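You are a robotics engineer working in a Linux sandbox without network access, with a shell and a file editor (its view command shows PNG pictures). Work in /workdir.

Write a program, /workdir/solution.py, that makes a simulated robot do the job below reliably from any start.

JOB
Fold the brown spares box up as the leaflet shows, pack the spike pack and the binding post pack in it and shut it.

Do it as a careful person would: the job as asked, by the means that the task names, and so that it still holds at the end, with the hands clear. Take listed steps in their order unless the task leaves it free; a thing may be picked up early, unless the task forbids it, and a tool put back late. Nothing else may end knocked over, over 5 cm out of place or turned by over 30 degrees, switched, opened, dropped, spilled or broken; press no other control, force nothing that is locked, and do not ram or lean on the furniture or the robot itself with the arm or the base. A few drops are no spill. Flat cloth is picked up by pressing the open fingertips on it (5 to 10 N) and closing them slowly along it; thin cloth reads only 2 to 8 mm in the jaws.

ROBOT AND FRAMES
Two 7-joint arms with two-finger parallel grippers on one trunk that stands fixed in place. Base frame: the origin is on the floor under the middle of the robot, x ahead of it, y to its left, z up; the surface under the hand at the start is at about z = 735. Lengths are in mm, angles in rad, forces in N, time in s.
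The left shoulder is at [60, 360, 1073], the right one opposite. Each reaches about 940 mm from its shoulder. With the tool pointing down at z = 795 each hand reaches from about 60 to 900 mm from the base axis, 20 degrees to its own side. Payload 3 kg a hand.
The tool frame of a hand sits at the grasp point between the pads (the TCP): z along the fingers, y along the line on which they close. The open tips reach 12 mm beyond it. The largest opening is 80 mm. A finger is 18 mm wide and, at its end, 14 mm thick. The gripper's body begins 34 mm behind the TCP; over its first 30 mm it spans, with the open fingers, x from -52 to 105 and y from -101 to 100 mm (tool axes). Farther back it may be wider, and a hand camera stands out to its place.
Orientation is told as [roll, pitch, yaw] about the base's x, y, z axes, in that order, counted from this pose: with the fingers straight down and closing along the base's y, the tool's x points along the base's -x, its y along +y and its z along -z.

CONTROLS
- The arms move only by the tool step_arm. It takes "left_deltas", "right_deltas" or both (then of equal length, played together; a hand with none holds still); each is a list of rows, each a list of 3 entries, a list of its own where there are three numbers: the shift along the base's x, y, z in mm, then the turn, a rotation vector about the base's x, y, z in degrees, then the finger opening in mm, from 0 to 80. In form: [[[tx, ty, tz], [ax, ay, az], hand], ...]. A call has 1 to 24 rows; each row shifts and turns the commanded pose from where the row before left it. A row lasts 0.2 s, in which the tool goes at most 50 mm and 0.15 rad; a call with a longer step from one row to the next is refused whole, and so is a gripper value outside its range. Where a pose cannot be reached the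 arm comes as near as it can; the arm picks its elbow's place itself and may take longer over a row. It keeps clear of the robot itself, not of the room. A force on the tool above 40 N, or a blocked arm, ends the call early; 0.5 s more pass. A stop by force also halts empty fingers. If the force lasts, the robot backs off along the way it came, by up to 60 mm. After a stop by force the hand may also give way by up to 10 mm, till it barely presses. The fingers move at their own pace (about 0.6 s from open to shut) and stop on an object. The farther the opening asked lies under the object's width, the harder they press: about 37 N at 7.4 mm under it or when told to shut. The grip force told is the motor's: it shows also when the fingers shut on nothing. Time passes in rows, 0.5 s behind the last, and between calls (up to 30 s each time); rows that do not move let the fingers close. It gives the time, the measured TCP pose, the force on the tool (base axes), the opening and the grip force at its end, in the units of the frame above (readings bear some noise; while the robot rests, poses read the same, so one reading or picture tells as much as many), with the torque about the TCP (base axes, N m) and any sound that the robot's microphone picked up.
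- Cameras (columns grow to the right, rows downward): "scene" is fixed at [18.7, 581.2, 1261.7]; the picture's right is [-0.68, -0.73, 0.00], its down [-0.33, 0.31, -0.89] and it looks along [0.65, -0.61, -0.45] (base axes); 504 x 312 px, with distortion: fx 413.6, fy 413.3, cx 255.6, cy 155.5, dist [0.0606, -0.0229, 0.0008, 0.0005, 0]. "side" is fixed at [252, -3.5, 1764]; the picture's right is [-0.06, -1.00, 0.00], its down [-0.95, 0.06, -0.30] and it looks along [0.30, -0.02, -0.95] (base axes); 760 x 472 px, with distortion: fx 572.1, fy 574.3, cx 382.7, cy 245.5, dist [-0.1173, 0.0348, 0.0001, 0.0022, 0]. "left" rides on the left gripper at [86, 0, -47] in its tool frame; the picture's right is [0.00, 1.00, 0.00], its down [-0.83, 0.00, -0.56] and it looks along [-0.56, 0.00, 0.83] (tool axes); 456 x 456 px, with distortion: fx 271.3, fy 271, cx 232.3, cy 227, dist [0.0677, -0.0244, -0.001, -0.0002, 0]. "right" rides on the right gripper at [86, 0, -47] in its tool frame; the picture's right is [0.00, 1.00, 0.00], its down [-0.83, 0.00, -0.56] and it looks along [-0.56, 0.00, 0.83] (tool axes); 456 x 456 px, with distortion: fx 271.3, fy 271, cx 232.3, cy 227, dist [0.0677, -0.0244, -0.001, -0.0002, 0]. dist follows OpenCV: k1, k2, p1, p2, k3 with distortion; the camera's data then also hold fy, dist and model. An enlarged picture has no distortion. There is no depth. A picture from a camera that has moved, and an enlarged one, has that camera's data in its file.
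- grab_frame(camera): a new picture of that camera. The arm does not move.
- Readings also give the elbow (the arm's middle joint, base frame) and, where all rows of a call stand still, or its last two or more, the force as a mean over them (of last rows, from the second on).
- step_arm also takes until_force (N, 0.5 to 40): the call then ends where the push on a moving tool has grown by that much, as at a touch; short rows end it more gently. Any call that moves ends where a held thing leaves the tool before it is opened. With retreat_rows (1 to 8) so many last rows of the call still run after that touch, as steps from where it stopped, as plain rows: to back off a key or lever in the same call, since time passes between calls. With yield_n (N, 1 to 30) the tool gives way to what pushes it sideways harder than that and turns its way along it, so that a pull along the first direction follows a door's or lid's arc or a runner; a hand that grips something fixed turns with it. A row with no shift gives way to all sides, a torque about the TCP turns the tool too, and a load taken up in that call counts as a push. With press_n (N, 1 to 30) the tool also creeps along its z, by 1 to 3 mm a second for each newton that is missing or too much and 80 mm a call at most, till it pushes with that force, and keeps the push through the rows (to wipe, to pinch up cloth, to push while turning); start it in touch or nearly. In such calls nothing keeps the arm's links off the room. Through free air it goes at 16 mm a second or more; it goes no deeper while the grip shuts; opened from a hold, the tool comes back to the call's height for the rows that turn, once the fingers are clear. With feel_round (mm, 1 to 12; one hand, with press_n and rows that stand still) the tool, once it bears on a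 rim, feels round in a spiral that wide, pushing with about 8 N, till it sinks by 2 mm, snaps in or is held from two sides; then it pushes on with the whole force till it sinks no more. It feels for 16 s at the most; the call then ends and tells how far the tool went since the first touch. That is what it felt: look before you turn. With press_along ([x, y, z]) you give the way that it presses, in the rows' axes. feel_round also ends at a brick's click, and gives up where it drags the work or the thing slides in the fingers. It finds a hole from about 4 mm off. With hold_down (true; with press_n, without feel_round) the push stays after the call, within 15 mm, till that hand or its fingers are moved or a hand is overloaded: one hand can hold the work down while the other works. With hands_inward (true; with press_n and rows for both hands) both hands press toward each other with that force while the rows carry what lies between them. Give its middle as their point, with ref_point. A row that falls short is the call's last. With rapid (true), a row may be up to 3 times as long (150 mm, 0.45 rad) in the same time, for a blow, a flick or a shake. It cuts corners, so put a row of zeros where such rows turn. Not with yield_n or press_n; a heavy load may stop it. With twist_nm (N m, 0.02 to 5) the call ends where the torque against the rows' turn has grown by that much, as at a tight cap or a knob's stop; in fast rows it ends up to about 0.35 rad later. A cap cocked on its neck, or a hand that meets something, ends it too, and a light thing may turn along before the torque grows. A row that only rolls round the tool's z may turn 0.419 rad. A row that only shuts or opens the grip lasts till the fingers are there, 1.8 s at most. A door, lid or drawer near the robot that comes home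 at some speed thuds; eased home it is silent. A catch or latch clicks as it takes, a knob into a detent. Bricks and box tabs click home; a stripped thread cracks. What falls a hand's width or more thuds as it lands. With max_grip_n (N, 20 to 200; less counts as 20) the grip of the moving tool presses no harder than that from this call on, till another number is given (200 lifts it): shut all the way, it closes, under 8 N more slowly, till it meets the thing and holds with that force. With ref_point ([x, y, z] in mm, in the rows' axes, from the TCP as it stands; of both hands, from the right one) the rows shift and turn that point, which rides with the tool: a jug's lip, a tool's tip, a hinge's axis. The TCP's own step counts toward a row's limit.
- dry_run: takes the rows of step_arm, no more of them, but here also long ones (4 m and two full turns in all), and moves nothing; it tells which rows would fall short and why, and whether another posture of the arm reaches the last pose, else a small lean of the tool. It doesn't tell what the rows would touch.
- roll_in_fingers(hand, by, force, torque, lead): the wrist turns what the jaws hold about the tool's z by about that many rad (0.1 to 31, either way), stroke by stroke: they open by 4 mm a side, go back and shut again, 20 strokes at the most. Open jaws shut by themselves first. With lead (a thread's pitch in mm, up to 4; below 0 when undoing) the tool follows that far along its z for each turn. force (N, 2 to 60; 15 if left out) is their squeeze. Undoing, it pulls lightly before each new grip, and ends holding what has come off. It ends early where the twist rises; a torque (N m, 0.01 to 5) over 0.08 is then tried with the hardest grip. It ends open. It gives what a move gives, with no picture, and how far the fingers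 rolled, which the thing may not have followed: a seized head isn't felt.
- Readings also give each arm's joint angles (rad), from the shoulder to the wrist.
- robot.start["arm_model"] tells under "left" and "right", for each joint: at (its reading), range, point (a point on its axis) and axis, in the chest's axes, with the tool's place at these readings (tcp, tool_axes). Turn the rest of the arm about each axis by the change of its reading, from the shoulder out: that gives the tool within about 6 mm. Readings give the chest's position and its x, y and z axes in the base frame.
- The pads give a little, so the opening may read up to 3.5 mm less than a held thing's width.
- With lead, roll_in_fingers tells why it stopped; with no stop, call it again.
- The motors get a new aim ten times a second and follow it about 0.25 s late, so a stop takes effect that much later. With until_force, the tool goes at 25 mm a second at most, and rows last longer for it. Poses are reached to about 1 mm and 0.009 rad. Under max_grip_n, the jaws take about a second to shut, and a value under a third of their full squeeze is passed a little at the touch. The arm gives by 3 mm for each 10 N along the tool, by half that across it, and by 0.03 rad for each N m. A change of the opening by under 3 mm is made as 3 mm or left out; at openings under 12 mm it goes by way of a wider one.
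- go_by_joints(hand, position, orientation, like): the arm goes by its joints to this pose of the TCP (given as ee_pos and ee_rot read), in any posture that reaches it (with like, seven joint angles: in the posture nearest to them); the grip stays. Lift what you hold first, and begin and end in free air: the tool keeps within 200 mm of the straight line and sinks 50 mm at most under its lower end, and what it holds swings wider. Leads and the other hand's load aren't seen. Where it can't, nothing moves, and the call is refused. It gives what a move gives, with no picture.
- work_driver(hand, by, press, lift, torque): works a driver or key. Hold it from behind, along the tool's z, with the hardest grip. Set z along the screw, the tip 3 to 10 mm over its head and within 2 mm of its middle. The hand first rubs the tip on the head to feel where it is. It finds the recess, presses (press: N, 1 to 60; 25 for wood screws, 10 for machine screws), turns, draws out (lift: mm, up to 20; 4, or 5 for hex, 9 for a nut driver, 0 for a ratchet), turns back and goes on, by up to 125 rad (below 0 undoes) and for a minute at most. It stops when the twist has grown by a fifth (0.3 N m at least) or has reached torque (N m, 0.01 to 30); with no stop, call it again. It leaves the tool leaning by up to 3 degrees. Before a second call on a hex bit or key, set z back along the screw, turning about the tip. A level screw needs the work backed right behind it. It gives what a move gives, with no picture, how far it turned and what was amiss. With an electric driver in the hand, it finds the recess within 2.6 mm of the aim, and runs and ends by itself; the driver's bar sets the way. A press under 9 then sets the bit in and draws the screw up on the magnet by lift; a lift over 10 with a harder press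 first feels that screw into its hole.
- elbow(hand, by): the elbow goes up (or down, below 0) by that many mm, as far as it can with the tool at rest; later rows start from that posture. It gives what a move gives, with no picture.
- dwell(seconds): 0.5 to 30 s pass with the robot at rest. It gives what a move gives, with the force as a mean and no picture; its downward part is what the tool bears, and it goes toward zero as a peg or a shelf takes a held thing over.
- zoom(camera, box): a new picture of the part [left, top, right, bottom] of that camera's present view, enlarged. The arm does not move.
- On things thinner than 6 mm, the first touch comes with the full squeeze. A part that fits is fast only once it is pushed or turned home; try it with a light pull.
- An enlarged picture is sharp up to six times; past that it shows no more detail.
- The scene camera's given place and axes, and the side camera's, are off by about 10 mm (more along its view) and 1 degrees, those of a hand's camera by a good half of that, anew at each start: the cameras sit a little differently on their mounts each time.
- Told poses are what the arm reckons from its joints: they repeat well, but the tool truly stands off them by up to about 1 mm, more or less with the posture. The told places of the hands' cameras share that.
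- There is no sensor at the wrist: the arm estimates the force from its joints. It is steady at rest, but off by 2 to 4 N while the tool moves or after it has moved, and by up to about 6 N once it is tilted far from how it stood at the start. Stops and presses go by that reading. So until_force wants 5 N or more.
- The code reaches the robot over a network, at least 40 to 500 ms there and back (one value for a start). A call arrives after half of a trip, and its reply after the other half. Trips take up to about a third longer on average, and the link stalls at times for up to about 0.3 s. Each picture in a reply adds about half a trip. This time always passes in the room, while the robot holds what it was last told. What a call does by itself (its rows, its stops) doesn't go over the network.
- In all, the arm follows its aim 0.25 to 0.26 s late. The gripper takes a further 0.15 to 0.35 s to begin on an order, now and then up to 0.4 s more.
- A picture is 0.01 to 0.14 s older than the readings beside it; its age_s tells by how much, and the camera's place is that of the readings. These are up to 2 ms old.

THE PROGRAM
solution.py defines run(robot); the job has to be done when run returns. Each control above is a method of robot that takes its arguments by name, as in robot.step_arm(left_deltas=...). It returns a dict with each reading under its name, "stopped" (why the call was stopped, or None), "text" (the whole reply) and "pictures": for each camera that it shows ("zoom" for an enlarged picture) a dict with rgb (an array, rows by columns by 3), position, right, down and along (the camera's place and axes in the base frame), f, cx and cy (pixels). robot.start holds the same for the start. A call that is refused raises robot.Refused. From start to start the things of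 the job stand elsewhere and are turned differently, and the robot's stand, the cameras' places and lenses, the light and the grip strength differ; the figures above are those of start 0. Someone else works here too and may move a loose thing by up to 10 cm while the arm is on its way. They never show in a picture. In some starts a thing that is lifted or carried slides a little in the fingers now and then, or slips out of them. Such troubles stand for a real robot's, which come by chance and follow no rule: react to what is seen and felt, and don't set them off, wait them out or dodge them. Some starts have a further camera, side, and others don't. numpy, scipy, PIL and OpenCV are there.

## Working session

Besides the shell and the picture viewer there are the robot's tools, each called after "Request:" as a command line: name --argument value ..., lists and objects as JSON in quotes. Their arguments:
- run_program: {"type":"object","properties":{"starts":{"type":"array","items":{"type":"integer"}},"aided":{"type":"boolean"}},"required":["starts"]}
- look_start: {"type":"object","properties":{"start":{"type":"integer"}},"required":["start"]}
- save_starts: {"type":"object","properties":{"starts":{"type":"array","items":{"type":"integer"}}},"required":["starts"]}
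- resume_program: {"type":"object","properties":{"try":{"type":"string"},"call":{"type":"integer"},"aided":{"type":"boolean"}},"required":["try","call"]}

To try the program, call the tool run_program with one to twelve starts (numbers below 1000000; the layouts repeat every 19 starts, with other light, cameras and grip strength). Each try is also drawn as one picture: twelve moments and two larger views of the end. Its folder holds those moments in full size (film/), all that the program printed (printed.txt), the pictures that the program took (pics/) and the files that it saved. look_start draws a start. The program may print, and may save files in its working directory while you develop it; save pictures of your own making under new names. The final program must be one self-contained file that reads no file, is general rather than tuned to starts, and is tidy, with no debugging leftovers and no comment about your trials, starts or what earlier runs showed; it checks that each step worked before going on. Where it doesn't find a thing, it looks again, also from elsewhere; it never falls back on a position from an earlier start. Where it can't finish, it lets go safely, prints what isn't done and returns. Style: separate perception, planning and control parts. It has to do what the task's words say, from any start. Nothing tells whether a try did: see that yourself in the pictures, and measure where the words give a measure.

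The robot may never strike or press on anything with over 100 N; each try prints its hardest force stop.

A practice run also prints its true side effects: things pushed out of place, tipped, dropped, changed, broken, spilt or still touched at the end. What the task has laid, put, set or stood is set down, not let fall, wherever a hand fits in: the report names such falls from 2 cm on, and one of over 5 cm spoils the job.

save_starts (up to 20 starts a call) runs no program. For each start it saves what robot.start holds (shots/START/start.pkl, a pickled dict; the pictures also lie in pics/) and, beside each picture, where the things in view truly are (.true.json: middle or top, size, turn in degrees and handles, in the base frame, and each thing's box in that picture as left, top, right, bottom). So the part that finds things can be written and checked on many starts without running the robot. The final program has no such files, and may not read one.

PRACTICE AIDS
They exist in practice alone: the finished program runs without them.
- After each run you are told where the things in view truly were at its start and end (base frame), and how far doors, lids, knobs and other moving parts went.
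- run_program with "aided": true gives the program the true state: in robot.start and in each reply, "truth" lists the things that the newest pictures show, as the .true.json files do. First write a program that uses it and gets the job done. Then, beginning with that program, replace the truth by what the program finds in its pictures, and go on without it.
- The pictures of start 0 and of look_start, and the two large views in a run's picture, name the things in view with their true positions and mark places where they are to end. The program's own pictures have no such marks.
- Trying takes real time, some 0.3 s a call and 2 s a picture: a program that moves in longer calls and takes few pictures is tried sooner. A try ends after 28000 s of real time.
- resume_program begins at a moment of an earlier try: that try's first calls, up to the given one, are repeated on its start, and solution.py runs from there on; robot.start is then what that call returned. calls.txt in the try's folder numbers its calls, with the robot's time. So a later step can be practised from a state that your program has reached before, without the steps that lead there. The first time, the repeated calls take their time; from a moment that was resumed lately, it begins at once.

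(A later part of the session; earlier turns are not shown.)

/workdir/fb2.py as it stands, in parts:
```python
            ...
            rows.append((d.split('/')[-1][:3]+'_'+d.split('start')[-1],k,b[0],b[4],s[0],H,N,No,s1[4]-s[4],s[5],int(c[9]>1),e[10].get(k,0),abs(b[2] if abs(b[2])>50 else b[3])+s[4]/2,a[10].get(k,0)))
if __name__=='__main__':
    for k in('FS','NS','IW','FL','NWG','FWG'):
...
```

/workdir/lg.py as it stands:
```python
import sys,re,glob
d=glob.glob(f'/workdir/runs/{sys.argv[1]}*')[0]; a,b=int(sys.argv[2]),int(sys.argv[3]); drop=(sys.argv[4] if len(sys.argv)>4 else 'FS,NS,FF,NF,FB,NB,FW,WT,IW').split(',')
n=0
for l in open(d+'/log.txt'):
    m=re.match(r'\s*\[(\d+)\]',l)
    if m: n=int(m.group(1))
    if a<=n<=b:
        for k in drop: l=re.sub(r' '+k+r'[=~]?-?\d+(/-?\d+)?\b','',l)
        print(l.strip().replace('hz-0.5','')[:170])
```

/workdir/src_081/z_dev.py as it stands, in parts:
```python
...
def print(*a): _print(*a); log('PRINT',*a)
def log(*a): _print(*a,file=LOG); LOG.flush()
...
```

```bash
cd /workdir && awk '/^==== 27[3-9]|^==== 28[0-3]/{p=1} /^==== 284/{p=0} p' runs/082_start195/texts.txt | grep -E '====|clock|right_ee|allow|reach|leant' | paste -sd' ' | sed 's/====/\n/g' | cut -c1-220; grep -n -B22 'leant' runs/082_start195/texts.txt | grep -E '====|leant'; sed -n '/^\[*.*/p' runs/082_start195/calls.txt | sed -n 274,280p | cut -c1-300
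```

```text
 273 clock: 574.7 right_ee_pos: [488.3, -473.0, 755.5] right_ee_rot: [0.037, -0.004, 0.009] right joints allow a turn about the tool's z of: [3.142, -2.618] 
 274 clock: 576.4 right_ee_pos: [488.3, -468.2, 749.6] right_ee_rot: [0.037, -0.005, 0.009] right joints allow a turn about the tool's z of: [3.142, -2.618] 
 275 clock: 577.7 right_ee_pos: [488.3, -467.4, 748.7] right_ee_rot: [0.033, -0.007, 0.007] right joints allow a turn about the tool's z of: [3.142, -2.618] 
 276 clock: 583.7 right_ee_pos: [488.3, -467.1, 748.7] right_ee_rot: [0.033, -0.007, 0.005] right joints allow a turn about the tool's z of: [3.142, -2.618] 
 277 clock: 587.4 right_ee_pos: [488.5, -466.9, 750.1] right_ee_rot: [-0.004, -0.005, 0.005] right joints allow a turn about the tool's z of: [0.698, -1.396] 
 278 clock: 589.8 right_ee_pos: [488.7, -479.9, 755.2] right_ee_rot: [-0.016, 0.0, 0.005] right joints allow a turn about the tool's z of: [3.142, -2.793] 
 279 clock: 591.5 right_ee_pos: [488.5, -479.8, 755.4] right_ee_rot: [-0.016, 0.0, 0.005] right joints allow a turn about the tool's z of: [3.142, -2.793] 
 280 clock: 592.9 right_ee_pos: [489.4, -482.8, 805.4] right_ee_rot: [0.335, 0.002, 0.005] right joints allow a turn about the tool's z of: [3.316, -2.443] 
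 282 clock: 594.6 right_ee_pos: [488.5, -483.3, 856.7] right_ee_rot: [0.333, 0.002, 0.003] right joints allow a turn about the tool's z of: [3.316, -2.618] 
 283 clock: 595.9 right_ee_pos: [488.5, -473.9, 876.3] right_ee_rot: [-0.003, -0.003, 0.007] right joints allow a turn about the tool's z of: [3.142, -3.316] 
 285 clock: 597.3 right_ee_pos: [488.2, -472.8, 847.3] right_ee_rot: [0.0, 0.005, 0.009] right joints allow a turn about the tool's z of: [3.142, -3.142] 
 286 clock: 598.9 right_ee_pos: [489.1, -472.8, 847.3] right_ee_rot: [0.0, 0.005, 0.009] right hand out of reach, approached as far as the arm can: row 1 
 288 clock: 601.0 right_ee_pos: [488.1, -471.3, 756.1] right_ee_rot: [0.038, -0.002, 0.0] right joints allow a turn about the tool's z of: [3.142, -2.618] 
 289 clock: 602.8 right_ee_pos: [488.3, -465.4, 749.1] right_ee_rot: [0.038, -0.002, 0.01] right joints allow a turn about the tool's z of: [3.142, -2.618] 
 290 clock: 604.1 right_ee_pos: [488.3, -465.2, 748.8] right_ee_rot: [0.034, -0.009, 0.009] right joints allow a turn about the tool's z of: [3.142, -2.618] 
 291 clock: 610.1 right_ee_pos: [488.2, -465.0, 748.8] right_ee_rot: [0.033, -0.005, 0.009] right joints allow a turn about the tool's z of: [3.142, -2.618] 
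 292 clock: 613.8 right_ee_pos: [488.0, -464.4, 750.0] right_ee_rot: [0.0, -0.005, 0.009] right joints allow a turn about the tool's z of: [0.524, -0.349] 
 293 clock: 615.7 right_ee_pos: [488.8, -476.5, 754.2] right_ee_rot: [-0.009, 0.0, 0.009] right joints allow a turn about the tool's z of: [3.142, -2.793] 
 294 clock: 617.4 right_ee_pos: [488.6, -476.5, 754.4] right_ee_rot: [-0.009, 0.0, 0.009] right joints allow a turn about the tool's z of: [3.142, -2.793] 
 295 clock: 618.8 right_ee_pos: [487.8, -480.3, 803.9] right_ee_rot: [0.34, -0.005, 0.01] right joints allow a turn about the tool's z of: [3.316, -2.443] 
 297 clock: 620.5 right_ee_pos: [487.8, -480.7, 856.8] right_ee_rot: [0.339, -0.006, 0.01] right joints allow a turn about the tool's z of: [3.316, -2.618] 
 298 clock: 621.8 right_ee_pos: [488.6, -471.7, 876.6] right_ee_rot: [0.003, 0.0, 0.003] right joints allow a turn about the tool's z of: [3.142, -3.316] 
 300 clock: 623.2 right_ee_pos: [488.1, -470.8, 847.1] right_ee_rot: [-0.004, 0.004, 0.004] right joints allow a turn about the tool's z of: [3.142, -3.142] 
 301 clock: 625.0 right_ee_pos: [488.0, -470.4, 847.5] right_ee_rot: [-0.004, 0.004, 0.006] right hand out of reach, approached as far as the arm can: row 1 
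 303 clock: 627.1 right_ee_pos: [488.5, -468.2, 755.8] right_ee_rot: [0.035, 0.0, 0.005] right joints allow a turn about the tool's z of: [3.142, -2.793] 
 304 clock: 629.0 right_ee_pos: [487.6, -464.3, 749.0] right_ee_rot: [0.037, 0.0, 0.014] right joints allow a turn about the tool's z of: [3.142, -2.618] 
 305 clock: 630.5 right_ee_pos: [487.4, -463.8, 748.8] right_ee_rot: [0.033, -0.005, 0.01] right joints allow a turn about the tool's z of: [3.142, -2.618] 
 306 clock: 636.4 right_ee_pos: [487.3, -463.7, 748.6] right_ee_rot: [0.035, -0.007, 0.007] right joints allow a turn about the tool's z of: [3.142, -2.618] 
 307 clock: 640.1 right_ee_pos: [487.4, -462.9, 749.9] right_ee_rot: [0.008, -0.005, 0.007] right joints allow a turn about the tool's z of: [0.873, -0.349] 
 308 clock: 642.5 right_ee_pos: [487.5, -475.7, 754.9] right_ee_rot: [-0.004, 0.0, 0.009] right joints allow a turn about the tool's z of: [3.142, -2.793] 
 309 clock: 644.4 right_ee_pos: [488.2, -476.1, 755.1] right_ee_rot: [-0.004, -0.002, 0.009] right joints allow a turn about the tool's z of: [3.142, -2.793] 
 310 clock: 645.8 right_ee_pos: [487.8, -479.8, 804.0] right_ee_rot: [0.342, -0.003, 0.009] right joints allow a turn about the tool's z of: [3.316, -2.443] 
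 312 clock: 647.5 right_ee_pos: [486.9, -479.6, 857.1] right_ee_rot: [0.34, -0.004, 0.009] right joints allow a turn about the tool's z of: [3.316, -2.618] 
 313 clock: 648.8 right_ee_pos: [488.4, -469.2, 877.5] right_ee_rot: [0.007, 0.0, 0.003] right joints allow a turn about the tool's z of: [3.142, -3.316] 
 315 clock: 650.3 right_ee_pos: [487.9, -469.3, 846.7] right_ee_rot: [0.0, 0.004, 0.005] right joints allow a turn about the tool's z of: [3.142, -3.142] 
 316 clock: 651.9 right_ee_pos: [487.5, -469.4, 846.6] right_ee_rot: [0.0, 0.002, 0.005] right hand out of reach, approached as far as the arm can: row 1 
 318 clock: 654.1 right_ee_pos: [488.0, -467.2, 755.7] right_ee_rot: [0.033, 0.0, 0.007] right joints allow a turn about the tool's z of: [3.142, -2.793] 
 319 clock: 656.0 right_ee_pos: [488.0, -461.8, 749.1] right_ee_rot: [0.033, 0.0, 0.007] right joints allow a turn about the tool's z of: [3.142, -2.793] 
 320 clock: 657.3 right_ee_pos: [487.7, -461.4, 748.8] right_ee_rot: [0.035, -0.007, 0.004] right joints allow a turn about the tool's z of: [2.618, -2.618] 
 321 clock: 663.2 right_ee_pos: [487.6, -461.2, 748.8] right_ee_rot: [0.035, -0.004, 0.003] right joints allow a turn about the tool's z of: [2.618, -2.618] 
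 322 clock: 667.0 right_ee_pos: [487.5, -460.9, 749.3] right_ee_rot: [0.018, -0.003, 0.005] right joints allow a turn about the tool's z of: [0.873, -0.698] 
 323 clock: 668.9 right_ee_pos: [487.7, -472.7, 754.3] right_ee_rot: [0.011, 0.0, 0.01] right joints allow a turn about the tool's z of: [3.142, -2.793] 
 324 clock: 670.6 right_ee_pos: [487.5, -472.5, 754.6] right_ee_rot: [0.009, 0.0, 0.01] right joints allow a turn about the tool's z of: [3.142, -2.793] 
 325 clock: 671.9 right_ee_pos: [488.0, -475.7, 804.6] right_ee_rot: [0.356, 0.0, 0.009] right joints allow a turn about the tool's z of: [3.316, -2.443] 
 327 clock: 673.6 right_ee_pos: [487.7, -476.1, 855.8] right_ee_rot: [0.356, 0.002, 0.007] right joints allow a turn about the tool's z of: [3.316, -2.618] 
 328 clock: 675.0 right_ee_pos: [487.8, -468.2, 877.8] right_ee_rot: [-0.002, -0.002, 0.009] right joints allow a turn about the tool's z of: [3.142, -3.316] 
 330 clock: 676.4 right_ee_pos: [486.7, -469.7, 847.3] right_ee_rot: [0.0, -0.001, 0.0] right joints allow a turn about the tool's z of: [3.142, -3.142] 
 331 clock: 677.9 right_ee_pos: [486.5, -469.1, 846.5] right_ee_rot: [-0.002, -0.001, 0.002] right hand out of reach, approached as far as the arm can: row 1 
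 333 clock: 680.1 right_ee_pos: [487.6, -465.9, 756.2] right_ee_rot: [0.038, 0.001, 0.002] right joints allow a turn about the tool's z of: [3.142, -2.793] 
 334 clock: 682.0 right_ee_pos: [487.2, -461.4, 749.2] right_ee_rot: [0.038, 0.0, 0.009] right joints allow a turn about the tool's z of: [3.142, -2.793] 
 335 clock: 683.3 right_ee_pos: [486.9, -460.6, 748.8] right_ee_rot: [0.035, -0.007, 0.007] right joints allow a turn about the tool's z of: [2.618, -2.618] 
 336 clock: 689.2 right_ee_pos: [486.9, -460.3, 748.8] right_ee_rot: [0.035, -0.003, 0.005] right joints allow a turn about the tool's z of: [2.618, -2.618] 
 337 clock: 693.0 right_ee_pos: [486.8, -460.1, 749.3] right_ee_rot: [0.018, -0.003, 0.005] right joints allow a turn about the tool's z of: [0.873, -0.349] 
 338 clock: 695.4 right_ee_pos: [487.9, -472.4, 754.5] right_ee_rot: [0.009, 0.002, 0.004] right joints allow a turn about the tool's z of: [3.142, -2.793] 
 339 clock: 697.1 right_ee_pos: [487.6, -472.3, 754.7] right_ee_rot: [0.009, 0.002, 0.004] right joints allow a turn about the tool's z of: [3.142, -2.793] 
 340 clock: 698.4 right_ee_pos: [487.8, -475.8, 804.4] right_ee_rot: [0.354, 0.0, 0.009] right joints allow a turn about the tool's z of: [3.316, -2.443] 
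 342 clock: 700.1 right_ee_pos: [487.1, -475.9, 856.0] right_ee_rot: [0.354, 0.0, 0.009] right joints allow a turn about the tool's z of: [3.316, -2.618] 
 343 clock: 701.4 right_ee_pos: [486.7, -467.9, 877.2] right_ee_rot: [0.006, -0.002, -0.003] right joints allow a turn about the tool's z of: [3.142, -3.316] 
 345 clock: 702.9 right_ee_pos: [487.2, -467.1, 846.9] right_ee_rot: [-0.003, 0.002, 0.007] right joints allow a turn about the tool's z of: [3.142, -3.142] 
 346 clock: 704.5 right_ee_pos: [487.0, -467.4, 847.0] right_ee_rot: [-0.005, 0.002, 0.007] right hand out of reach, approached as far as the arm can: row 1 
 348 clock: 706.8 right_ee_pos: [486.3, -464.8, 755.8] right_ee_rot: [0.035, -0.005, 0.004] right joints allow a turn about the tool's z of: [3.142, -2.793] 
 349 clock: 708.5 right_ee_pos: [487.3, -460.0, 749.3] right_ee_rot: [0.037, 0.002, 0.004] right joints allow a turn about the tool's z of: [3.142, -2.793] 
 350 clock: 709.8 right_ee_pos: [487.2, -459.8, 748.9] right_ee_rot: [0.037, -0.004, 0.002] right joints allow a turn about the tool's z of: [2.443, -2.793] 
 351 clock: 715.8 right_ee_pos: [487.2, -459.6, 748.9] right_ee_rot: [0.037, 0.0, 0.0] right joints allow a turn about the tool's z of: [2.443, -2.793] 
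 352 clock: 719.5 right_ee_pos: [487.0, -459.4, 749.1] right_ee_rot: [0.026, -0.003, 0.0] right joints allow a turn about the tool's z of: [1.047, -0.698] 
 353 clock: 721.4 right_ee_pos: [486.8, -472.1, 754.1] right_ee_rot: [0.019, 0.004, 0.001] right joints allow a turn about the tool's z of: [3.142, -2.793] 
 354 clock: 723.1 right_ee_pos: [486.6, -472.1, 754.6] right_ee_rot: [0.014, 0.004, 0.0] right joints allow a turn about the tool's z of: [3.142, -2.793] 
 355 clock: 724.5 right_ee_pos: [487.1, -475.5, 803.9] right_ee_rot: [0.362, 0.002, 0.005] right joints allow a turn about the tool's z of: [3.316, -2.443] 
 357 clock: 726.2 right_ee_pos: [486.4, -475.4, 856.4] right_ee_rot: [0.361, 0.005, 0.003] right joints allow a turn about the tool's z of: [3.316, -2.618] 
 358 clock: 727.6 right_ee_pos: [487.0, -466.3, 877.3] right_ee_rot: [0.003, 0.002, -0.002] right joints allow a turn about the tool's z of: [3.142, -3.316] 
 360 clock: 729.1 right_ee_pos: [486.4, -466.6, 847.2] right_ee_rot: [0.003, 0.002, -0.003] right joints allow a turn about the tool's z of: [3.142, -3.142] 
 361 clock: 730.7 right_ee_pos: [486.4, -466.5, 847.1] right_ee_rot: [0.003, 0.002, -0.003] right hand out of reach, approached as far as the arm can: row 1 
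 363 clock: 732.7 right_ee_pos: [486.4, -464.1, 756.1] right_ee_rot: [0.028, -0.004, 0.005] right joints allow a turn about the tool's z of: [3.142, -2.793] 
 364 clock: 734.5 right_ee_pos: [487.0, -459.2, 749.1] right_ee_rot: [0.038, 0.002, 0.005] right joints allow a turn about the tool's z of: [3.142, -2.793] 
 365 clock: 735.7 right_ee_pos: [486.6, -458.7, 748.8] right_ee_rot: [0.033, -0.007, 0.003] right joints allow a turn about the tool's z of: [2.269, -2.793] 
 366 clock: 741.7 right_ee_pos: [486.6, -458.1, 748.9] right_ee_rot: [0.033, -0.004, 0.001] right joints allow a turn about the tool's z of: [2.269, -2.793] 
 367 clock: 745.5 right_ee_pos: [486.5, -458.0, 749.2] right_ee_rot: [0.023, -0.005, 0.002] right joints allow a turn about the tool's z of: [0.349, 0.0] 
 368 clock: 748.0 right_ee_pos: [486.5, -470.5, 754.4] right_ee_rot: [0.016, 0.0, 0.004] right joints allow a turn about the tool's z of: [3.142, -2.793] 
 369 clock: 749.7 right_ee_pos: [486.2, -470.1, 753.8] right_ee_rot: [0.016, -0.002, 0.004] right joints allow a turn about the tool's z of: [3.142, -2.793] 
 370 clock: 751.0 right_ee_pos: [486.3, -473.3, 803.4] right_ee_rot: [0.361, -0.003, 0.005] right joints allow a turn about the tool's z of: [3.316, -2.443] 
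 372 clock: 752.9 right_ee_pos: [486.3, -474.0, 856.9] right_ee_rot: [0.361, 0.002, 0.004] right joints allow a turn about the tool's z of: [3.316, -2.618] 
 373 clock: 754.2 right_ee_pos: [485.7, -465.8, 877.0] right_ee_rot: [0.003, -0.003, -0.005] right joints allow a turn about the tool's z of: [3.142, -3.316] 
 375 clock: 755.7 right_ee_pos: [486.4, -463.6, 847.4] right_ee_rot: [-0.005, -0.002, -0.002] right joints allow a turn about the tool's z of: [3.142, -3.142] 
 376 clock: 757.0 right_ee_pos: [487.0, -464.8, 847.5] right_ee_rot: [-0.005, -0.002, -0.004] right hand out of reach, approached as far as the arm can: row 1 
 378 clock: 759.1 right_ee_pos: [485.4, -462.3, 755.5] right_ee_rot: [0.04, 0.002, -0.002] right joints allow a turn about the tool's z of: [3.142, -2.793] 
 379 clock: 761.0 right_ee_pos: [486.7, -458.5, 749.3] right_ee_rot: [0.033, 0.002, 0.007] right joints allow a turn about the tool's z of: [3.142, -2.793] 
 380 clock: 762.4 right_ee_pos: [486.0, -457.5, 749.0] right_ee_rot: [0.032, -0.005, 0.003] right joints allow a turn about the tool's z of: [1.92, -2.793] 
 381 clock: 768.3 right_ee_pos: [486.0, -457.4, 748.9] right_ee_rot: [0.035, -0.003, 0.002] right joints allow a turn about the tool's z of: [1.92, -2.793] 
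 382 clock: 772.0 right_ee_pos: [485.9, -457.2, 749.2] right_ee_rot: [0.025, -0.005, 0.002] right joints allow a turn about the tool's z of: [0.873, -0.873] 
 383 clock: 774.8 right_ee_pos: [486.5, -469.7, 754.2] right_ee_rot: [0.017, -0.001, 0.002] right joints allow a turn about the tool's z of: [3.142, -2.793] 
 384 clock: 776.5 right_ee_pos: [486.3, -469.5, 754.4] right_ee_rot: [0.017, -0.001, 0.002] right joints allow a turn about the tool's z of: [3.142, -2.793] 
 385 clock: 777.8 right_ee_pos: [486.8, -473.5, 803.4] right_ee_rot: [0.368, -0.002, 0.009] right joints allow a turn about the tool's z of: [3.316, -2.443] 
 387 clock: 779.5 right_ee_pos: [485.7, -473.4, 857.1] right_ee_rot: [0.368, -0.004, 0.007] right joints allow a turn about the tool's z of: [3.316, -2.618] 
 388 clock: 780.8 right_ee_pos: [486.4, -465.9, 876.8] right_ee_rot: [-0.002, 0.0, -0.009] right joints allow a turn about the tool's z of: [3.142, -3.316] 
 390 clock: 782.3 right_ee_pos: [485.7, -463.4, 847.6] right_ee_rot: [-0.002, 0.002, 0.0] right joints allow a turn about the tool's z of: [3.142, -3.142] 
 391 clock: 783.5 right_ee_pos: [485.7, -464.0, 847.3] right_ee_rot: [-0.002, 0.002, 0.002] right hand out of reach, approached as far as the arm can: row 1 
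 393 clock: 785.6 right_ee_pos: [486.0, -463.2, 755.6] right_ee_rot: [0.037, 0.004, 0.0] right joints allow a turn about the tool's z of: [3.142, -2.793] 
 394 clock: 787.3 right_ee_pos: [486.3, -457.4, 749.1] right_ee_rot: [0.035, -0.006, 0.002] right joints allow a turn about the tool's z of: [3.142, -2.793] 
 395 clock: 788.7 right_ee_pos: [486.2, -457.2, 748.7] right_ee_rot: [0.035, -0.012, 0.0] right joints allow a turn about the tool's z of: [1.92, -2.793] 
 396 clock: 794.6 right_ee_pos: [486.1, -457.0, 748.7] right_ee_rot: [0.035, -0.012, -0.003] right joints allow a turn about the tool's z of: [1.92, -2.793] 
 397 clock: 798.4 right_ee_pos: [486.1, -456.9, 748.9] right_ee_rot: [0.025, -0.011, -0.003] right joints allow a turn about the tool's z of: [0.349, -0.524] 
 398 clock: 800.8 right_ee_pos: [486.2, -469.2, 753.9] right_ee_rot: [0.016, -0.007, 0.0] right joints allow a turn about the tool's z of: [3.142, -2.793] 
 399 clock: 802.5 right_ee_pos: [486.8, -469.1, 754.4] right_ee_rot: [0.014, -0.007, 0.0] right joints allow a turn about the tool's z of: [3.142, -2.793] 
 400 clock: 804.0 right_ee_pos: [486.3, -472.3, 804.1] right_ee_rot: [0.365, -0.007, -0.003] right joints allow a turn about the tool's z of: [3.316, -2.443] 
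 402 clock: 805.7 right_ee_pos: [486.5, -472.7, 856.0] right_ee_rot: [0.363, -0.002, -0.005] right joints allow a turn about the tool's z of: [3.316, -2.618] 
 403 clock: 807.0 right_ee_pos: [485.4, -464.3, 877.2] right_ee_rot: [0.0, -0.005, -0.005] right joints allow a turn about the tool's z of: [3.142, -3.316] 
 405 clock: 808.5 right_ee_pos: [485.9, -463.8, 846.9] right_ee_rot: [0.002, 0.005, -0.002] right joints allow a turn about the tool's z of: [3.142, -3.142] 
 406 clock: 809.8 right_ee_pos: [485.8, -464.1, 847.1] right_ee_rot: [0.002, 0.003, -0.003] right hand out of reach, approached as far as the arm can: row 1 
 408 clock: 811.8 right_ee_pos: [485.8, -461.5, 756.0] right_ee_rot: [0.033, 0.002, -0.002] right joints allow a turn about the tool's z of: [3.142, -2.793] 
 409 clock: 813.6 right_ee_pos: [486.3, -457.2, 749.1] right_ee_rot: [0.035, 0.0, 0.005] right joints allow a turn about the tool's z of: [3.142, -2.793] 
 410 clock: 814.9 right_ee_pos: [486.2, -457.0, 748.7] right_ee_rot: [0.035, -0.007, 0.004] right joints allow a turn about the tool's z of: [1.92, -2.793] 
 411 clock: 820.8 right_ee_pos: [486.1, -456.8, 748.8] right_ee_rot: [0.035, -0.011, 0.002] right joints allow a turn about the tool's z of: [1.92, -2.793] 
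 412 clock: 824.6 right_ee_pos: [486.2, -456.4, 749.0] right_ee_rot: [0.026, -0.005, 0.002] right joints allow a turn about the tool's z of: [0.175, 0.0] 
 413 clock: 826.5 right_ee_pos: [486.2, -468.6, 754.1] right_ee_rot: [0.021, 0.002, 0.002] right joints allow a turn about the tool's z of: [3.142, -2.793] 
 414 clock: 828.2 right_ee_pos: [486.2, -468.2, 753.5] right_ee_rot: [0.019, 0.002, 0.002] right joints allow a turn about the tool's z of: [3.142, -2.793] 
 415 clock: 829.5 right_ee_pos: [486.5, -472.1, 803.3] right_ee_rot: [0.366, -0.003, 0.004] right joints allow a turn about the tool's z of: [3.316, -2.443] 
 417 clock: 831.3 right_ee_pos: [485.6, -472.1, 856.2] right_ee_rot: [0.365, -0.003, 0.004] right joints allow a turn about the tool's z of: [3.316, -2.618] 
 418 clock: 832.6 right_ee_pos: [485.6, -464.2, 877.9] right_ee_rot: [0.002, -0.003, -0.009] right joints allow a turn about the tool's z of: [3.142, -3.316] 
 420 clock: 834.0 right_ee_pos: [486.1, -464.5, 847.1] right_ee_rot: [0.005, 0.002, -0.007] right joints allow a turn about the tool's z of: [3.142, -3.142] 
 421 clock: 835.7 right_ee_pos: [485.8, -464.4, 847.1] right_ee_rot: [0.002, 0.004, -0.007] right hand out of reach, approached as far as the arm can: row 1 
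 423 clock: 837.8 right_ee_pos: [485.6, -461.5, 755.2] right_ee_rot: [0.036, -0.003, -0.005] right joints allow a turn about the tool's z of: [3.142, -2.793] 
 424 clock: 839.7 right_ee_pos: [485.9, -456.3, 749.4] right_ee_rot: [0.028, -0.002, 0.002] right joints allow a turn about the tool's z of: [3.142, -2.793] 
 425 clock: 841.0 right_ee_pos: [485.7, -456.1, 748.9] right_ee_rot: [0.033, -0.007, 0.0] right joints allow a turn about the tool's z of: [1.222, -1.047] 
 426 clock: 846.9 right_ee_pos: [485.6, -455.9, 749.0] right_ee_rot: [0.03, -0.002, -0.002] right joints allow a turn about the tool's z of: [1.222, -1.047] 
 427 clock: 850.7 right_ee_pos: [485.6, -455.8, 749.0] right_ee_rot: [0.03, -0.002, -0.002] right joints allow a turn about the tool's z of: [0.698, -0.175] 
 428 clock: 852.6 right_ee_pos: [485.4, -468.6, 754.3] right_ee_rot: [0.026, 0.002, 0.002] right joints allow a turn about the tool's z of: [3.142, -2.793] 
 429 clock: 854.4 right_ee_pos: [486.4, -468.6, 754.6] right_ee_rot: [0.025, 0.0, 0.002] right joints allow a turn about the tool's z of: [3.142, -2.793] 
 430 clock: 855.7 right_ee_pos: [485.6, -471.8, 803.9] right_ee_rot: [0.372, 0.002, 0.003] right joints allow a turn about the tool's z of: [3.316, -2.443] 
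 432 clock: 857.5 right_ee_pos: [485.7, -472.3, 856.3] right_ee_rot: [0.372, 0.0, 0.003] right joints allow a turn about the tool's z of: [3.316, -2.618] 
 433 clock: 858.8 right_ee_pos: [485.6, -463.0, 877.7] right_ee_rot: [0.002, -0.005, -0.012] right joints allow a turn about the tool's z of: [3.142, -3.316] 
 435 clock: 860.2 right_ee_pos: [485.6, -463.1, 846.9] right_ee_rot: [-0.005, 0.007, -0.002] right joints allow a turn about the tool's z of: [3.142, -3.142] 
 436 clock: 861.5 right_ee_pos: [485.4, -463.4, 846.8] right_ee_rot: [-0.005, 0.007, -0.002] right hand out of reach, approached as far as the arm can: row 1 
 438 clock: 863.6 right_ee_pos: [485.0, -460.9, 755.8] right_ee_rot: [0.035, 0.0, 0.0] right joints allow a turn about the tool's z of: [3.142, -2.793] 
 439 clock: 865.7 right_ee_pos: [485.4, -455.5, 749.2] right_ee_rot: [0.035, 0.0, -0.011] right joints allow a turn about the tool's z of: [3.142, -2.793] 
 440 clock: 867.0 right_ee_pos: [485.4, -455.4, 748.9] right_ee_rot: [0.035, -0.007, -0.01] right joints allow a turn about the tool's z of: [1.571, -2.793] 
 441 clock: 872.9 right_ee_pos: [485.2, -455.2, 748.9] right_ee_rot: [0.033, -0.011, -0.01] right joints allow a turn about the tool's z of: [1.571, -2.793] 
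 442 clock: 876.6 right_ee_pos: [485.2, -455.1, 748.9] right_ee_rot: [0.033, -0.011, -0.01] right joints allow a turn about the tool's z of: [0.349, -0.349] 
 443 clock: 878.5 right_ee_pos: [485.3, -468.2, 754.3] right_ee_rot: [0.028, -0.004, -0.011] right joints allow a turn about the tool's z of: [3.142, -2.793] 
 444 clock: 880.3 right_ee_pos: [485.1, -467.9, 754.6] right_ee_rot: [0.019, -0.002, -0.01] right joints allow a turn about the tool's z of: [3.142, -2.793] 
 445 clock: 881.8 right_ee_pos: [485.2, -471.4, 804.2] right_ee_rot: [0.368, -0.005, -0.009] right joints allow a turn about the tool's z of: [3.316, -2.443] 
 447 clock: 883.5 right_ee_pos: [485.4, -470.8, 855.7] right_ee_rot: [0.366, -0.006, -0.007] right joints allow a turn about the tool's z of: [3.316, -2.618] 
 448 clock: 884.8 right_ee_pos: [485.2, -464.4, 878.0] right_ee_rot: [0.003, 0.007, -0.009] right joints allow a turn about the tool's z of: [3.142, -3.316] 
 450 clock: 887.6 right_ee_pos: [485.4, -464.3, 877.0] right_ee_rot: [0.007, 0.006, -0.01] left joints allow a turn about the tool's z of: [2.967, -1.222] 
 451 clock: 889.9 right_ee_pos: [485.4, -464.3, 877.1] right_ee_rot: [0.007, 0.006, -0.01] left joints allow a turn about the tool's z of: [3.491, -3.142] 
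 452 clock: 891.9 right_ee_pos: [485.3, -464.0, 1016.9] right_ee_rot: [0.005, 0.003, -0.011] right joints allow a turn about the tool's z of: [3.142, -3.316] 
 453 clock: 895.0 right_ee_pos: [485.4, -516.7, 1015.5] right_ee_rot: [-0.004, -0.438, 1.571] right joints allow a turn about the tool's z of: [4.712, -1.222]
4857-==== 270
4876:the right forearm leant on something, up to 6 N
274 576.4 s step_arm
275 577.7 s step_arm
276 583.7 s step_arm
277 587.4 s step_arm
278 589.8 s step_arm
279 591.5 s step_arm
280 592.9 s step_arm
```

```bash
cd /workdir && cat > jp.py <<'E'
"""jp.py RUN : right/left q1,q2,q3 at key moments of steps 5-7"""
import sys,re,glob,ast,numpy as np
def joints(d):
    J={}
    for l in open(d+'/joints.txt'):
        m=re.match(r'(\d+) l(\[.*?\])(\[.*?\]) r(\[.*?\])(\[.*?\])',l)
        J[int(m.group(1))]=[np.array(ast.literal_eval(m.group(i))) for i in range(2,6)]
    return J
if __name__=='__main__':
  for d in sorted(glob.glob(f'/workdir/runs/{sys.argv[1]}*')):
    J=joints(d); L=open(d+'/log.txt').read()
    st={int(a):int(b) for a,b in re.findall(r'==== (\d+) .* call (\d+)',L)}
    x=re.findall(r'box (\d+) (-?\d+)',L[:L.find('==== 6')])[-1]
    out=[]
    for k in sorted(st):
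        if k<2: continue
        n=max(i for i in J if i<=st[k]); out.append('%d:%.1f,%.1f,%.1f'%(k,*J[n][3][:3]))
    q=np.array([v[3] for v in J.values()]); ql=np.array([v[1] for v in J.values()])
    print(d[-3:],x,' '.join(out),'| min r q1 %.1f l q1 %.1f..%.1f'%(q[:,0].min(),ql[:,0].min(),ql[:,0].max()))
E
python3 jp.py 082; for d in runs/082*; do echo $d $(awk '/^====/{n=$2} /leant|other arm|blocked/{printf "%s:%s; ",n,substr($0,1,70)}' $d/texts.txt); done
```

```text
191 ('634', '-28') 2:-0.3,0.3,0.4 3:-0.3,0.3,0.4 4:-0.2,0.7,0.4 5:-0.4,0.4,0.7 6:-0.6,0.4,0.6 | min r q1 -1.2 l q1 -0.3..0.6
194 ('491', '-135') 2:-0.3,-0.1,0.0 3:-1.1,-0.1,0.8 4:-0.5,0.5,0.4 5:-0.9,-0.0,0.9 6:-1.8,-1.2,1.6 | min r q1 -2.8 l q1 -1.4..0.9
195 ('488', '-152') 2:0.1,-0.1,-0.3 3:-0.6,-0.1,0.4 4:-0.4,0.5,0.4 5:-0.8,0.0,1.0 6:-1.8,-1.2,1.6 | min r q1 -2.7 l q1 -1.0..1.0
196 ('582', '-79') 2:-0.1,0.1,0.1 3:-0.3,0.1,0.3 4:-0.1,0.6,0.3 5:-0.3,0.3,0.6 6:-0.9,0.4,0.8 7:-1.2,0.5,1.1 8:0.0,0.1,-0.3 9:0.0,0.1,-0.3 | min r q1 -1.4 l q1 -1.1..0.7
197 ('539', '-112') 2:-0.3,0.0,0.1 3:-0.5,0.0,0.3 4:-0.4,0.5,0.3 5:-0.6,0.1,0.8 6:-1.2,0.3,1.0 7:-1.5,0.6,1.3 8:0.1,-0.0,-0.5 9:0.1,-0.0,-0.5 | min r q1 -1.7 l q1 -1.2..0.8
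199 ('538', '-112') 2:0.0,0.0,-0.1 3:-0.1,0.0,0.0 4:-0.1,0.5,0.1 5:-0.1,0.1,0.3 6:-1.2,0.3,1.0 7:-1.4,0.4,1.3 8:0.2,-0.0,-0.5 9:0.2,-0.0,-0.5 | min r q1 -1.6 l q1 -1.1..0.8
201 ('584', '-77') 2:-0.3,0.1,0.2 3:-0.4,0.1,0.4 4:-0.2,0.6,0.3 5:-0.5,0.3,0.8 6:-0.9,0.4,0.8 7:-1.2,0.5,1.1 8:-0.0,0.1,-0.3 9:-0.0,0.1,-0.3 | min r q1 -1.4 l q1 -0.5..0.8
204 ('588', '-71') 2:-0.2,0.1,0.1 3:-0.4,0.1,0.3 4:-0.2,0.6,0.3 5:-0.5,0.2,0.7 6:-0.9,0.4,0.8 7:-1.1,0.5,1.1 8:-0.0,0.1,-0.3 9:-0.0,0.1,-0.3 | min r q1 -1.4 l q1 -1.1..0.7
205 ('488', '-154') 2:-0.2,-0.1,0.1 3:-1.9,0.5,1.8 4:-0.5,0.5,0.4 5:-1.3,0.2,1.5 6:-1.8,-1.0,1.6 7:-1.9,0.2,1.6 8:0.6,-0.2,-1.1 9:0.6,-0.2,-1.1 | min r q1 -2.6 l q1 0.1..2.8
206 ('539', '-115') 2:-0.1,0.0,0.1 3:-0.2,0.0,0.2 4:-0.1,0.6,0.3 5:-0.4,0.2,0.7 6:-1.2,0.3,1.0 7:-1.5,0.9,1.4 8:0.1,-0.0,-0.4 9:0.1,-0.0,-0.4 | min r q1 -1.6 l q1 -0.6..0.7
207 ('538', '-114') 2:-0.1,0.0,0.1 3:-0.2,0.0,0.2 4:-0.2,0.5,0.3 5:-0.3,0.2,0.7 6:-1.2,0.3,1.0 7:-1.4,0.5,1.3 8:0.2,0.0,-0.5 9:0.2,0.0,-0.5 | min r q1 -1.7 l q1 -1.2..0.8
208 ('585', '-76') 2:-0.3,0.1,0.3 3:-0.5,0.1,0.4 4:-0.3,0.6,0.4 5:-0.7,0.3,0.9 6:-0.9,0.4,0.8 7:-1.3,0.8,1.3 8:-0.1,0.1,-0.1 9:-0.1,0.1,-0.1 | min r q1 -1.5 l q1 -0.2..0.8
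runs/082_start191 306:right hand out of reach, approached as far as the arm can: row 4 (row ; 307:right hand out of reach, approached as far as the arm can: row 2 (row ; 309:the right forearm leant on something, up to 4 N; 319:right hand out of reach, approached as far as the arm can: row 4 (row ; 320:right hand out of reach, approached as far as the arm can: row 1 (row ; 321:the right forearm leant on something, up to 4 N; 322:the right forearm leant on something, up to 5 N; 332:right hand out of reach, approached as far as the arm can: row 4 (row ; 332:the right forearm leant on something, up to 6 N; 345:right hand out of reach, approached as far as the arm can: row 4 (row ; 345:the right forearm leant on something, up to 5 N; 346:the right forearm leant on something, up to 4 N; 358:right hand out of reach, approached as far as the arm can: row 4 (row ; 358:the right forearm leant on something, up to 5 N; 359:right hand out of reach, approached as far as the arm can: row 2 (row ; 362:the right forearm leant on something, up to 5 N; 371:right hand out of reach, approached as far as the arm can: row 4 (row ; 384:right hand out of reach, approached as far as the arm can: row 4 (row ; 397:right hand out of reach, approached as far as the arm can: row 4 (row ; 397:the right forearm leant on something, up to 4 N; 398:right hand out of reach, approached as far as the arm can: row 2 (row ; 401:the right forearm leant on something, up to 5 N; 410:right hand out of reach, approached as far as the arm can: row 4 (row ; 410:the right forearm leant on something, up to 8 N; 411:the right forearm leant on something, up to 5 N; 423:right hand out of reach, approached as far as the arm can: row 4 (row ; 423:the right forearm leant on something, up to 5 N; 424:right hand out of reach, approached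 as far as the arm can: row 1 (row ; 424:the right forearm leant on something, up to 5 N; 436:right hand out of reach, approached as far as the arm can: row 4 (row ; 436:the right forearm leant on something, up to 4 N; 437:the right forearm leant on something, up to 4 N; 449:right hand out of reach, approached as far as the arm can: row 4 (row ; 449:the right forearm leant on something, up to 6 N;
runs/082_start194 215:left hand out of reach, approached as far as the arm can: row 8 (row 8; 235:left hand out of reach, approached as far as the arm can: row 7 (row 7; 291:right hand out of reach, approached as far as the arm can: row 21 (row; 292:right hand out of reach, approached as far as the arm can: row 1 (row ; 293:right hand out of reach, approached as far as the arm can: row 1 (row ; 294:left hand out of reach, approached as far as the arm can: row 1 (row 1; 295:left hand out of reach, approached as far as the arm can: row 1 (row 1; 296:left hand out of reach, approached as far as the arm can: row 1 (row 1; 297:left hand out of reach, approached as far as the arm can: row 1 (row 1; 298:left hand out of reach, approached as far as the arm can: row 1 (row 1; 299:left hand out of reach, approached as far as the arm can: row 1 (row 1; 343:the right forearm leant on something, up to 41 N; 343:stopped in row 14 (right hand): the arm was blocked (forearm on someth; 386:right hand out of reach, approached as far as the arm can: row 22 (row; 387:right hand out of reach, approached as far as the arm can: row 1 (row ; 398:right hand out of reach, approached as far as the arm can: row 14 (row; 398:the right forearm leant on something, up to 11 N; 399:right hand out of reach, approached as far as the arm can: row 1 (row ; 399:the right forearm leant on something, up to 5 N; 400:the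 right forearm leant on something, up to 5 N; 401:the right forearm leant on something, up to 5 N; 402:the right forearm leant on something, up to 5 N; 410:right hand out of reach, approached as far as the arm can: row 15 (row; 410:the right forearm leant on something, up to 6 N; 411:right hand out of reach, approached as far as the arm can: row 1 (row ; 411:the right forearm leant on something, up to 5 N; 412:the right forearm leant on something, up to 5 N; 413:the right forearm leant on something, up to 5 N; 414:the right forearm leant on something, up to 5 N; 422:right hand out of reach, approached as far as the arm can: row 16 (row; 422:the right forearm leant on something, up to 8 N; 423:right hand out of reach, approached as far as the arm can: row 1 (row ; 434:right hand out of reach, approached as far as the arm can: row 16 (row; 434:the right forearm leant on something, up to 11 N; 435:right hand out of reach, approached as far as the arm can: row 1 (row ; 446:right hand out of reach, approached as far as the arm can: row 17 (row; 446:the right forearm leant on something, up to 6 N; 447:right hand out of reach, approached as far as the arm can: row 1 (row ; 458:right hand out of reach, approached as far as the arm can: row 14 (row; 459:right hand out of reach, approached as far as the arm can: row 1 (row ; 470:right hand out of reach, approached as far as the arm can: row 16 (row; 471:right hand out of reach, approached as far as the arm can: row 1 (row ; 482:right hand out of reach, approached as far as the arm can: row 16 (row; 483:right hand out of reach, approached as far as the arm can: row 1 (row ; 494:right hand out of reach, approached as far as the arm can: row 14 (row; 495:right hand out of reach, approached as far as the arm can: row 1 (row ;
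runs/082_start195 270:the right forearm leant on something, up to 6 N;
runs/082_start196
runs/082_start197
runs/082_start199 194:left hand out of reach, approached as far as the arm can: row 8 (row 8; 214:left hand out of reach, approached as far as the arm can: row 7 (row 7;
runs/082_start201
runs/082_start204
runs/082_start205 267:the right forearm leant on something, up to 30 N; 267:stopped in row 1 (left hand): the force on the tool passed its limit a; 268:the left forearm leant on something, up to 9 N; 269:the left forearm leant on something, up to 7 N; 269:stopped in row 5 (left hand): the arm was blocked (arm near the other ; 459:the right forearm leant on something, up to 22 N; 459:stopped in row 4 (right hand): the arm was blocked (forearm on the oth; 460:the right forearm leant on something, up to 9 N; 463:left hand out of reach, approached as far as the arm can: row 1 (row 1; 499:the right forearm leant on something, up to 7 N;
runs/082_start206
runs/082_start207
runs/082_start208
```

```bash
cd /workdir && python3 lg.py 082_start191 303 312 FS,NS,FF,NF,FB,NB,FW,WT,IW,FL,NWG; grep -E '^(30[4-9]) ' runs/082_start191/joints.txt; awk '/^====/{n=$2} /out of reach/{if(n==306)print}' runs/082_start191/texts.txt; ls runs/082_start191/film | head -20
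```

```text
[303] LOOK r at 618 -11 9.4 err -1.1 1.8 -0.1 q 0.92 0.92 BW92/91 TILT92
[304] 670s R(108,-212,100.7) F1,1,-2 w58 g0 | BW=91 | box 618 -13 9.8 z87 
[305] LOOK r at 618 -11 9.6 err -0.5 1.7 -0.3 q 0.89 BW92/91 TILT92
[306] 672s R(106,-211,45.9) F2,-1,0 w58 g0 | BW=91 | box 618 -13 9.8 z87 
!! right hand out of reach, approached as far as the arm can: row 4 (row 4: the arm would meet the other arm; short by 18.0 mm and 0.0 rad)
[307] 673s R(105,-211,46.3) F2,-1,0 w58 g0 | BW=91 | box 618 -13 9.8 z87 
!! right hand out of reach, approached as far as the arm can: row 2 (row 2: the arm would meet the other arm; short by 3.0 mm and 0.0 rad)
[308] 675s R(105,-211,46.3) F2,-1,0 w58 g0 | BW=91 | box 618 -13 9.8 z87 
[309] 676s R(105,-211,46.1) F2,-1,0 w52 g0 | BW=91 | box 618 -13 9.8 z87 
[310] 680s R(101,-210,60.9) F0,-2,0 w52 g0 | BW=91 | box 618 -13 9.8 z87 
[311] 682s R(119,-211,75.6) F-1,0,0 w52 g0 | BW=91 | box 618 -13 9.9 z87 
[312] 684s R(119,-211,76.0) F-1,0,0 w72 g0 | BW=91 | box 618 -13 9.9 z87 
304 l[325.0, 282.0, 1247.0][0.096, 0.801, 0.684, 1.607, -0.038, 0.56, -0.998] r[356.1, -400.1, 1206.3][-0.316, 0.951, 0.717, 1.443, -0.684, 1.004, -1.168]
306 l[325.0, 282.0, 1247.0][0.094, 0.801, 0.684, 1.609, -0.038, 0.56, -0.998] r[371.1, -461.0, 1077.0][-0.562, 1.491, 1.316, 1.344, -1.415, 1.367, -0.981]
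307 l[325.0, 282.0, 1247.0][0.094, 0.801, 0.684, 1.609, -0.038, 0.56, -0.998] r[369.8, -461.1, 1078.0][-0.562, 1.489, 1.316, 1.346, -1.415, 1.367, -0.979]
308 l[325.0, 282.0, 1247.0][0.094, 0.801, 0.684, 1.609, -0.038, 0.56, -0.998] r[369.8, -461.1, 1078.0][-0.562, 1.491, 1.316, 1.346, -1.415, 1.367, -0.979]
309 l[325.0, 282.0, 1247.0][0.094, 0.801, 0.684, 1.609, -0.038, 0.56, -1.0] r[371.0, -460.1, 1078.0][-0.559, 1.489, 1.314, 1.344, -1.414, 1.37, -0.986]
right hand out of reach, approached as far as the arm can: row 4 (row 4: the arm would meet the other arm; short by 18.0 mm and 0.0 rad)
00_0s.png
01_38s.png
02_76s.png
03_100s.png
04_149s.png
05_222s.png
06_311s.png
07_439s.png
08_607s.png
09_711s.png
10_833s.png
11_929s.png
```

```bash
cd /workdir && python3 lg.py 082_start205 264 270 FS,NS,FF,NF,FB,NB,FW,WT,IW;python3 lg.py 082_start205 456 460 FS,NS,FF,NF,FB,NB,FW,WT,IW; grep -E '^(26[4-7]|45[89]) ' runs/082_start205/joints.txt; python3 lg.py 082_start194 289 294 FS,NS,FF,NF,FB,NB,FW,WT,IW; grep -E '^(29[01]|34[23]) ' runs/082_start194/joints.txt; python3 lg.py 082_start194 341 344 FS,NS,FF,NF,FB,NB,FW,WT,IW
```

```text
[264] 578s R(-0,-179,171.9) F-3,1,-3 w34 g0 | BW=88 | box 489 -154 -0.2 z87 
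[265] 582s R(-0,-313,130.7) F0,0,-0 w58 g0 | BW=88 | box 488 -154 0.0 z87 
[266] LOOK r at 486 -153 0.3 err -1.9 0.8 0.3 q 0.98 0.98 BW90/88 FL0/0 TILT90
[266] end of step at 486 -153 0.3 err -1.9 0.8 0.3 q  BW90/88 FL0/0 TILT90
==== 6 fold the flap and the wings call 266
[267] 583s R(0,-315,125.6) F-0,0,-0 w58 g0 | BW=87 | box 491 -154 -0.4 z87 
!! stopped in row 1 (left hand): the force on the tool passed its limit at 47 N (the readings are from after the stop) (forearm on the other arm); the commanded pose is n
PRINT folding the flap: stopped in row 1 (left hand): the force on the tool passed its limit at 47 N (the readings are from after the stop) (forearm on the other arm); th
[268] 585s L(-0,-110,181.9) F-2,-2,4 w80 g0 | BW=87 | box 491 -154 -0.4 z87 
[269] 587s L(-1,-100,201.9) F-0,-2,-0 w80 g0 | BW=33 LID=-2 | box 489 -154 0.2
!! stopped in row 5 (left hand): the arm was blocked (arm near the other arm); the commanded pose is now the measured one
[270] 589s R(-1,-315,269.8) F-0,1,0 w58 g0 | BW=33 LID=-2 | box 489 -154 0.2
[456] 962s R(-104,-211,110.7) F1,0,-1 w50 g0 | BW~91 FL=54 NWG=98 | box 479 -135 6.4 z87 
[457] 963s R(1,-309,150.1) F1,1,0 w80 g0 | BW~91 FL=54 NWG=98 | box 479 -135 6.4 z87 
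[458] LOOK r at 478 -134 6.6 err -1.0 1.4 0.2 q 0.94 0.94 BW92/91 FL52/54 NWG98/98 TILT92
[459] 967s R(104,-212,101.7) F1,0,-0 w59 g0 | BW=91 FL=54 NWG~98 | box 480 -135 6.6 z87 
!! stopped in row 4 (right hand): the arm was blocked (forearm on the other arm); the commanded pose is now the measured one
PRINT folding the far wing: stopped in row 4 (right hand): the arm was blocked (forearm on the other arm); the commanded pose is now the measured one
[460] 968s R(103,-212,109.4) F1,0,-1 w59 g0 | BW=91 FL=54 NWG~98 | box 480 -135 6.6 z88 hz0.5
264 l[271.1, 203.1, 1267.2][0.478, 0.709, 0.532, 1.7, 0.037, 0.394, -0.773] r[325.9, -294.0, 1251.0][-2.642, -0.836, 2.15, 2.236, 1.484, 2.292, -1.342]
265 l[271.1, 203.1, 1267.2][0.478, 0.709, 0.531, 1.698, 0.037, 0.394, -0.771] r[207.1, -117.0, 1235.2][-1.822, -1.018, 1.637, 2.482, 1.248, 1.107, -1.066]
267 l[271.1, 204.0, 1268.0][0.475, 0.705, 0.532, 1.7, 0.037, 0.401, -0.77] r[210.8, -120.0, 1234.9][-1.836, -1.012, 1.655, 2.48, 1.264, 1.093, -1.077]
459 l[227.9, 169.9, 1278.9][0.785, 0.637, 0.182, 1.682, 0.525, 0.443, -1.089] r[251.1, -443.9, 1325.0][-0.67, 0.476, 0.696, 2.203, -0.511, 0.632, -1.281]
[289] 638s R(0,84,20.2) F1,-2,1 w16 g0 | | box 499 -269 0.5
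[290] 641s R(0,83,20.3) F1,-1,2 w9 g20 | | box 499 -268 0.5
[291] 646s R(0,84,20.5) F-0,-2,1 w9 g20 | | box 493 -155 0.5
!! right hand out of reach, approached as far as the arm can: row 21 (row 21: the arm would meet the other arm; short by 6.0 mm and 0.0 rad)
[292] 647s R(0,84,20.6) F-1,-2,1 w9 g20 | | box 493 -155 0.5
!! right hand out of reach, approached as far as the arm can: row 1 (row 1: the arm would meet the other arm; short by 9.0 mm and 0.052 rad)
[293] 648s R(0,84,20.3) F-1,-2,2 w9 g19 | | box 492 -156 0.4
!! right hand out of reach, approached as far as the arm can: row 1 (row 1: the arm would meet the other arm; short by 8.0 mm and 0.052 rad)
[294] 650s L(7,178,249.9) F0,-0,-2 w80 g0 | | box 492 -156 0.4
!! left hand out of reach, approached as far as the arm can: row 1 (row 1: the arm would meet the other arm; short by 39.0 mm and 0.07 rad)
290 l[342.0, 475.1, 1189.9][-0.66, 1.225, 1.703, 2.04, -1.199, 1.527, -0.166] r[204.1, -183.1, 1306.1][-2.051, -0.55, 2.555, 2.391, 0.838, 0.405, -0.229]
291 l[342.0, 475.1, 1189.9][-0.66, 1.225, 1.703, 2.04, -1.199, 1.527, -0.166] r[212.8, -186.0, 1303.0][-2.183, -0.543, 2.827, 2.272, 0.44, 0.386, 0.267]
342 l[383.1, 320.9, 1102.9][-0.133, 1.442, 1.436, 1.667, -1.421, 0.881, -0.065] r[279.0, -221.0, 1272.2][-2.339, -0.73, 2.309, 2.402, 1.271, 0.579, -1.114]
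343 l[383.0, 324.1, 1107.1][-0.143, 1.428, 1.438, 1.677, -1.407, 0.895, -0.066] r[270.0, -286.0, 1312.0][-2.606, -0.524, 2.581, 2.552, 0.215, 0.133, -0.182]
[341] 752s R(1,-315,1.9) F3,-13,16 w58 g1 | BW=87 | box 491 -135 0.6 z87 
[342] 758s R(1,-315,1.9) F1,-15,16 w56 g14 | BW=87 | box 490 -135 0.7 z87 
[343] 764s R(4,-314,12.6) F-2,-1,2 w51 g0 | BW=85 FL=4 | box 491 -132 0.2 z87 
!! stopped in row 14 (right hand): the arm was blocked (forearm on something outside); the commanded pose is now the measured one
PRINT folding the flap: stopped in row 14 (right hand): the arm was blocked (forearm on something outside); the commanded pose is now the measured one
[344] 765s R(4,-314,110.3) F-0,-3,0 w51 g0 | BW=85 FL=4 | box 491 -132 0.2 z87 
```

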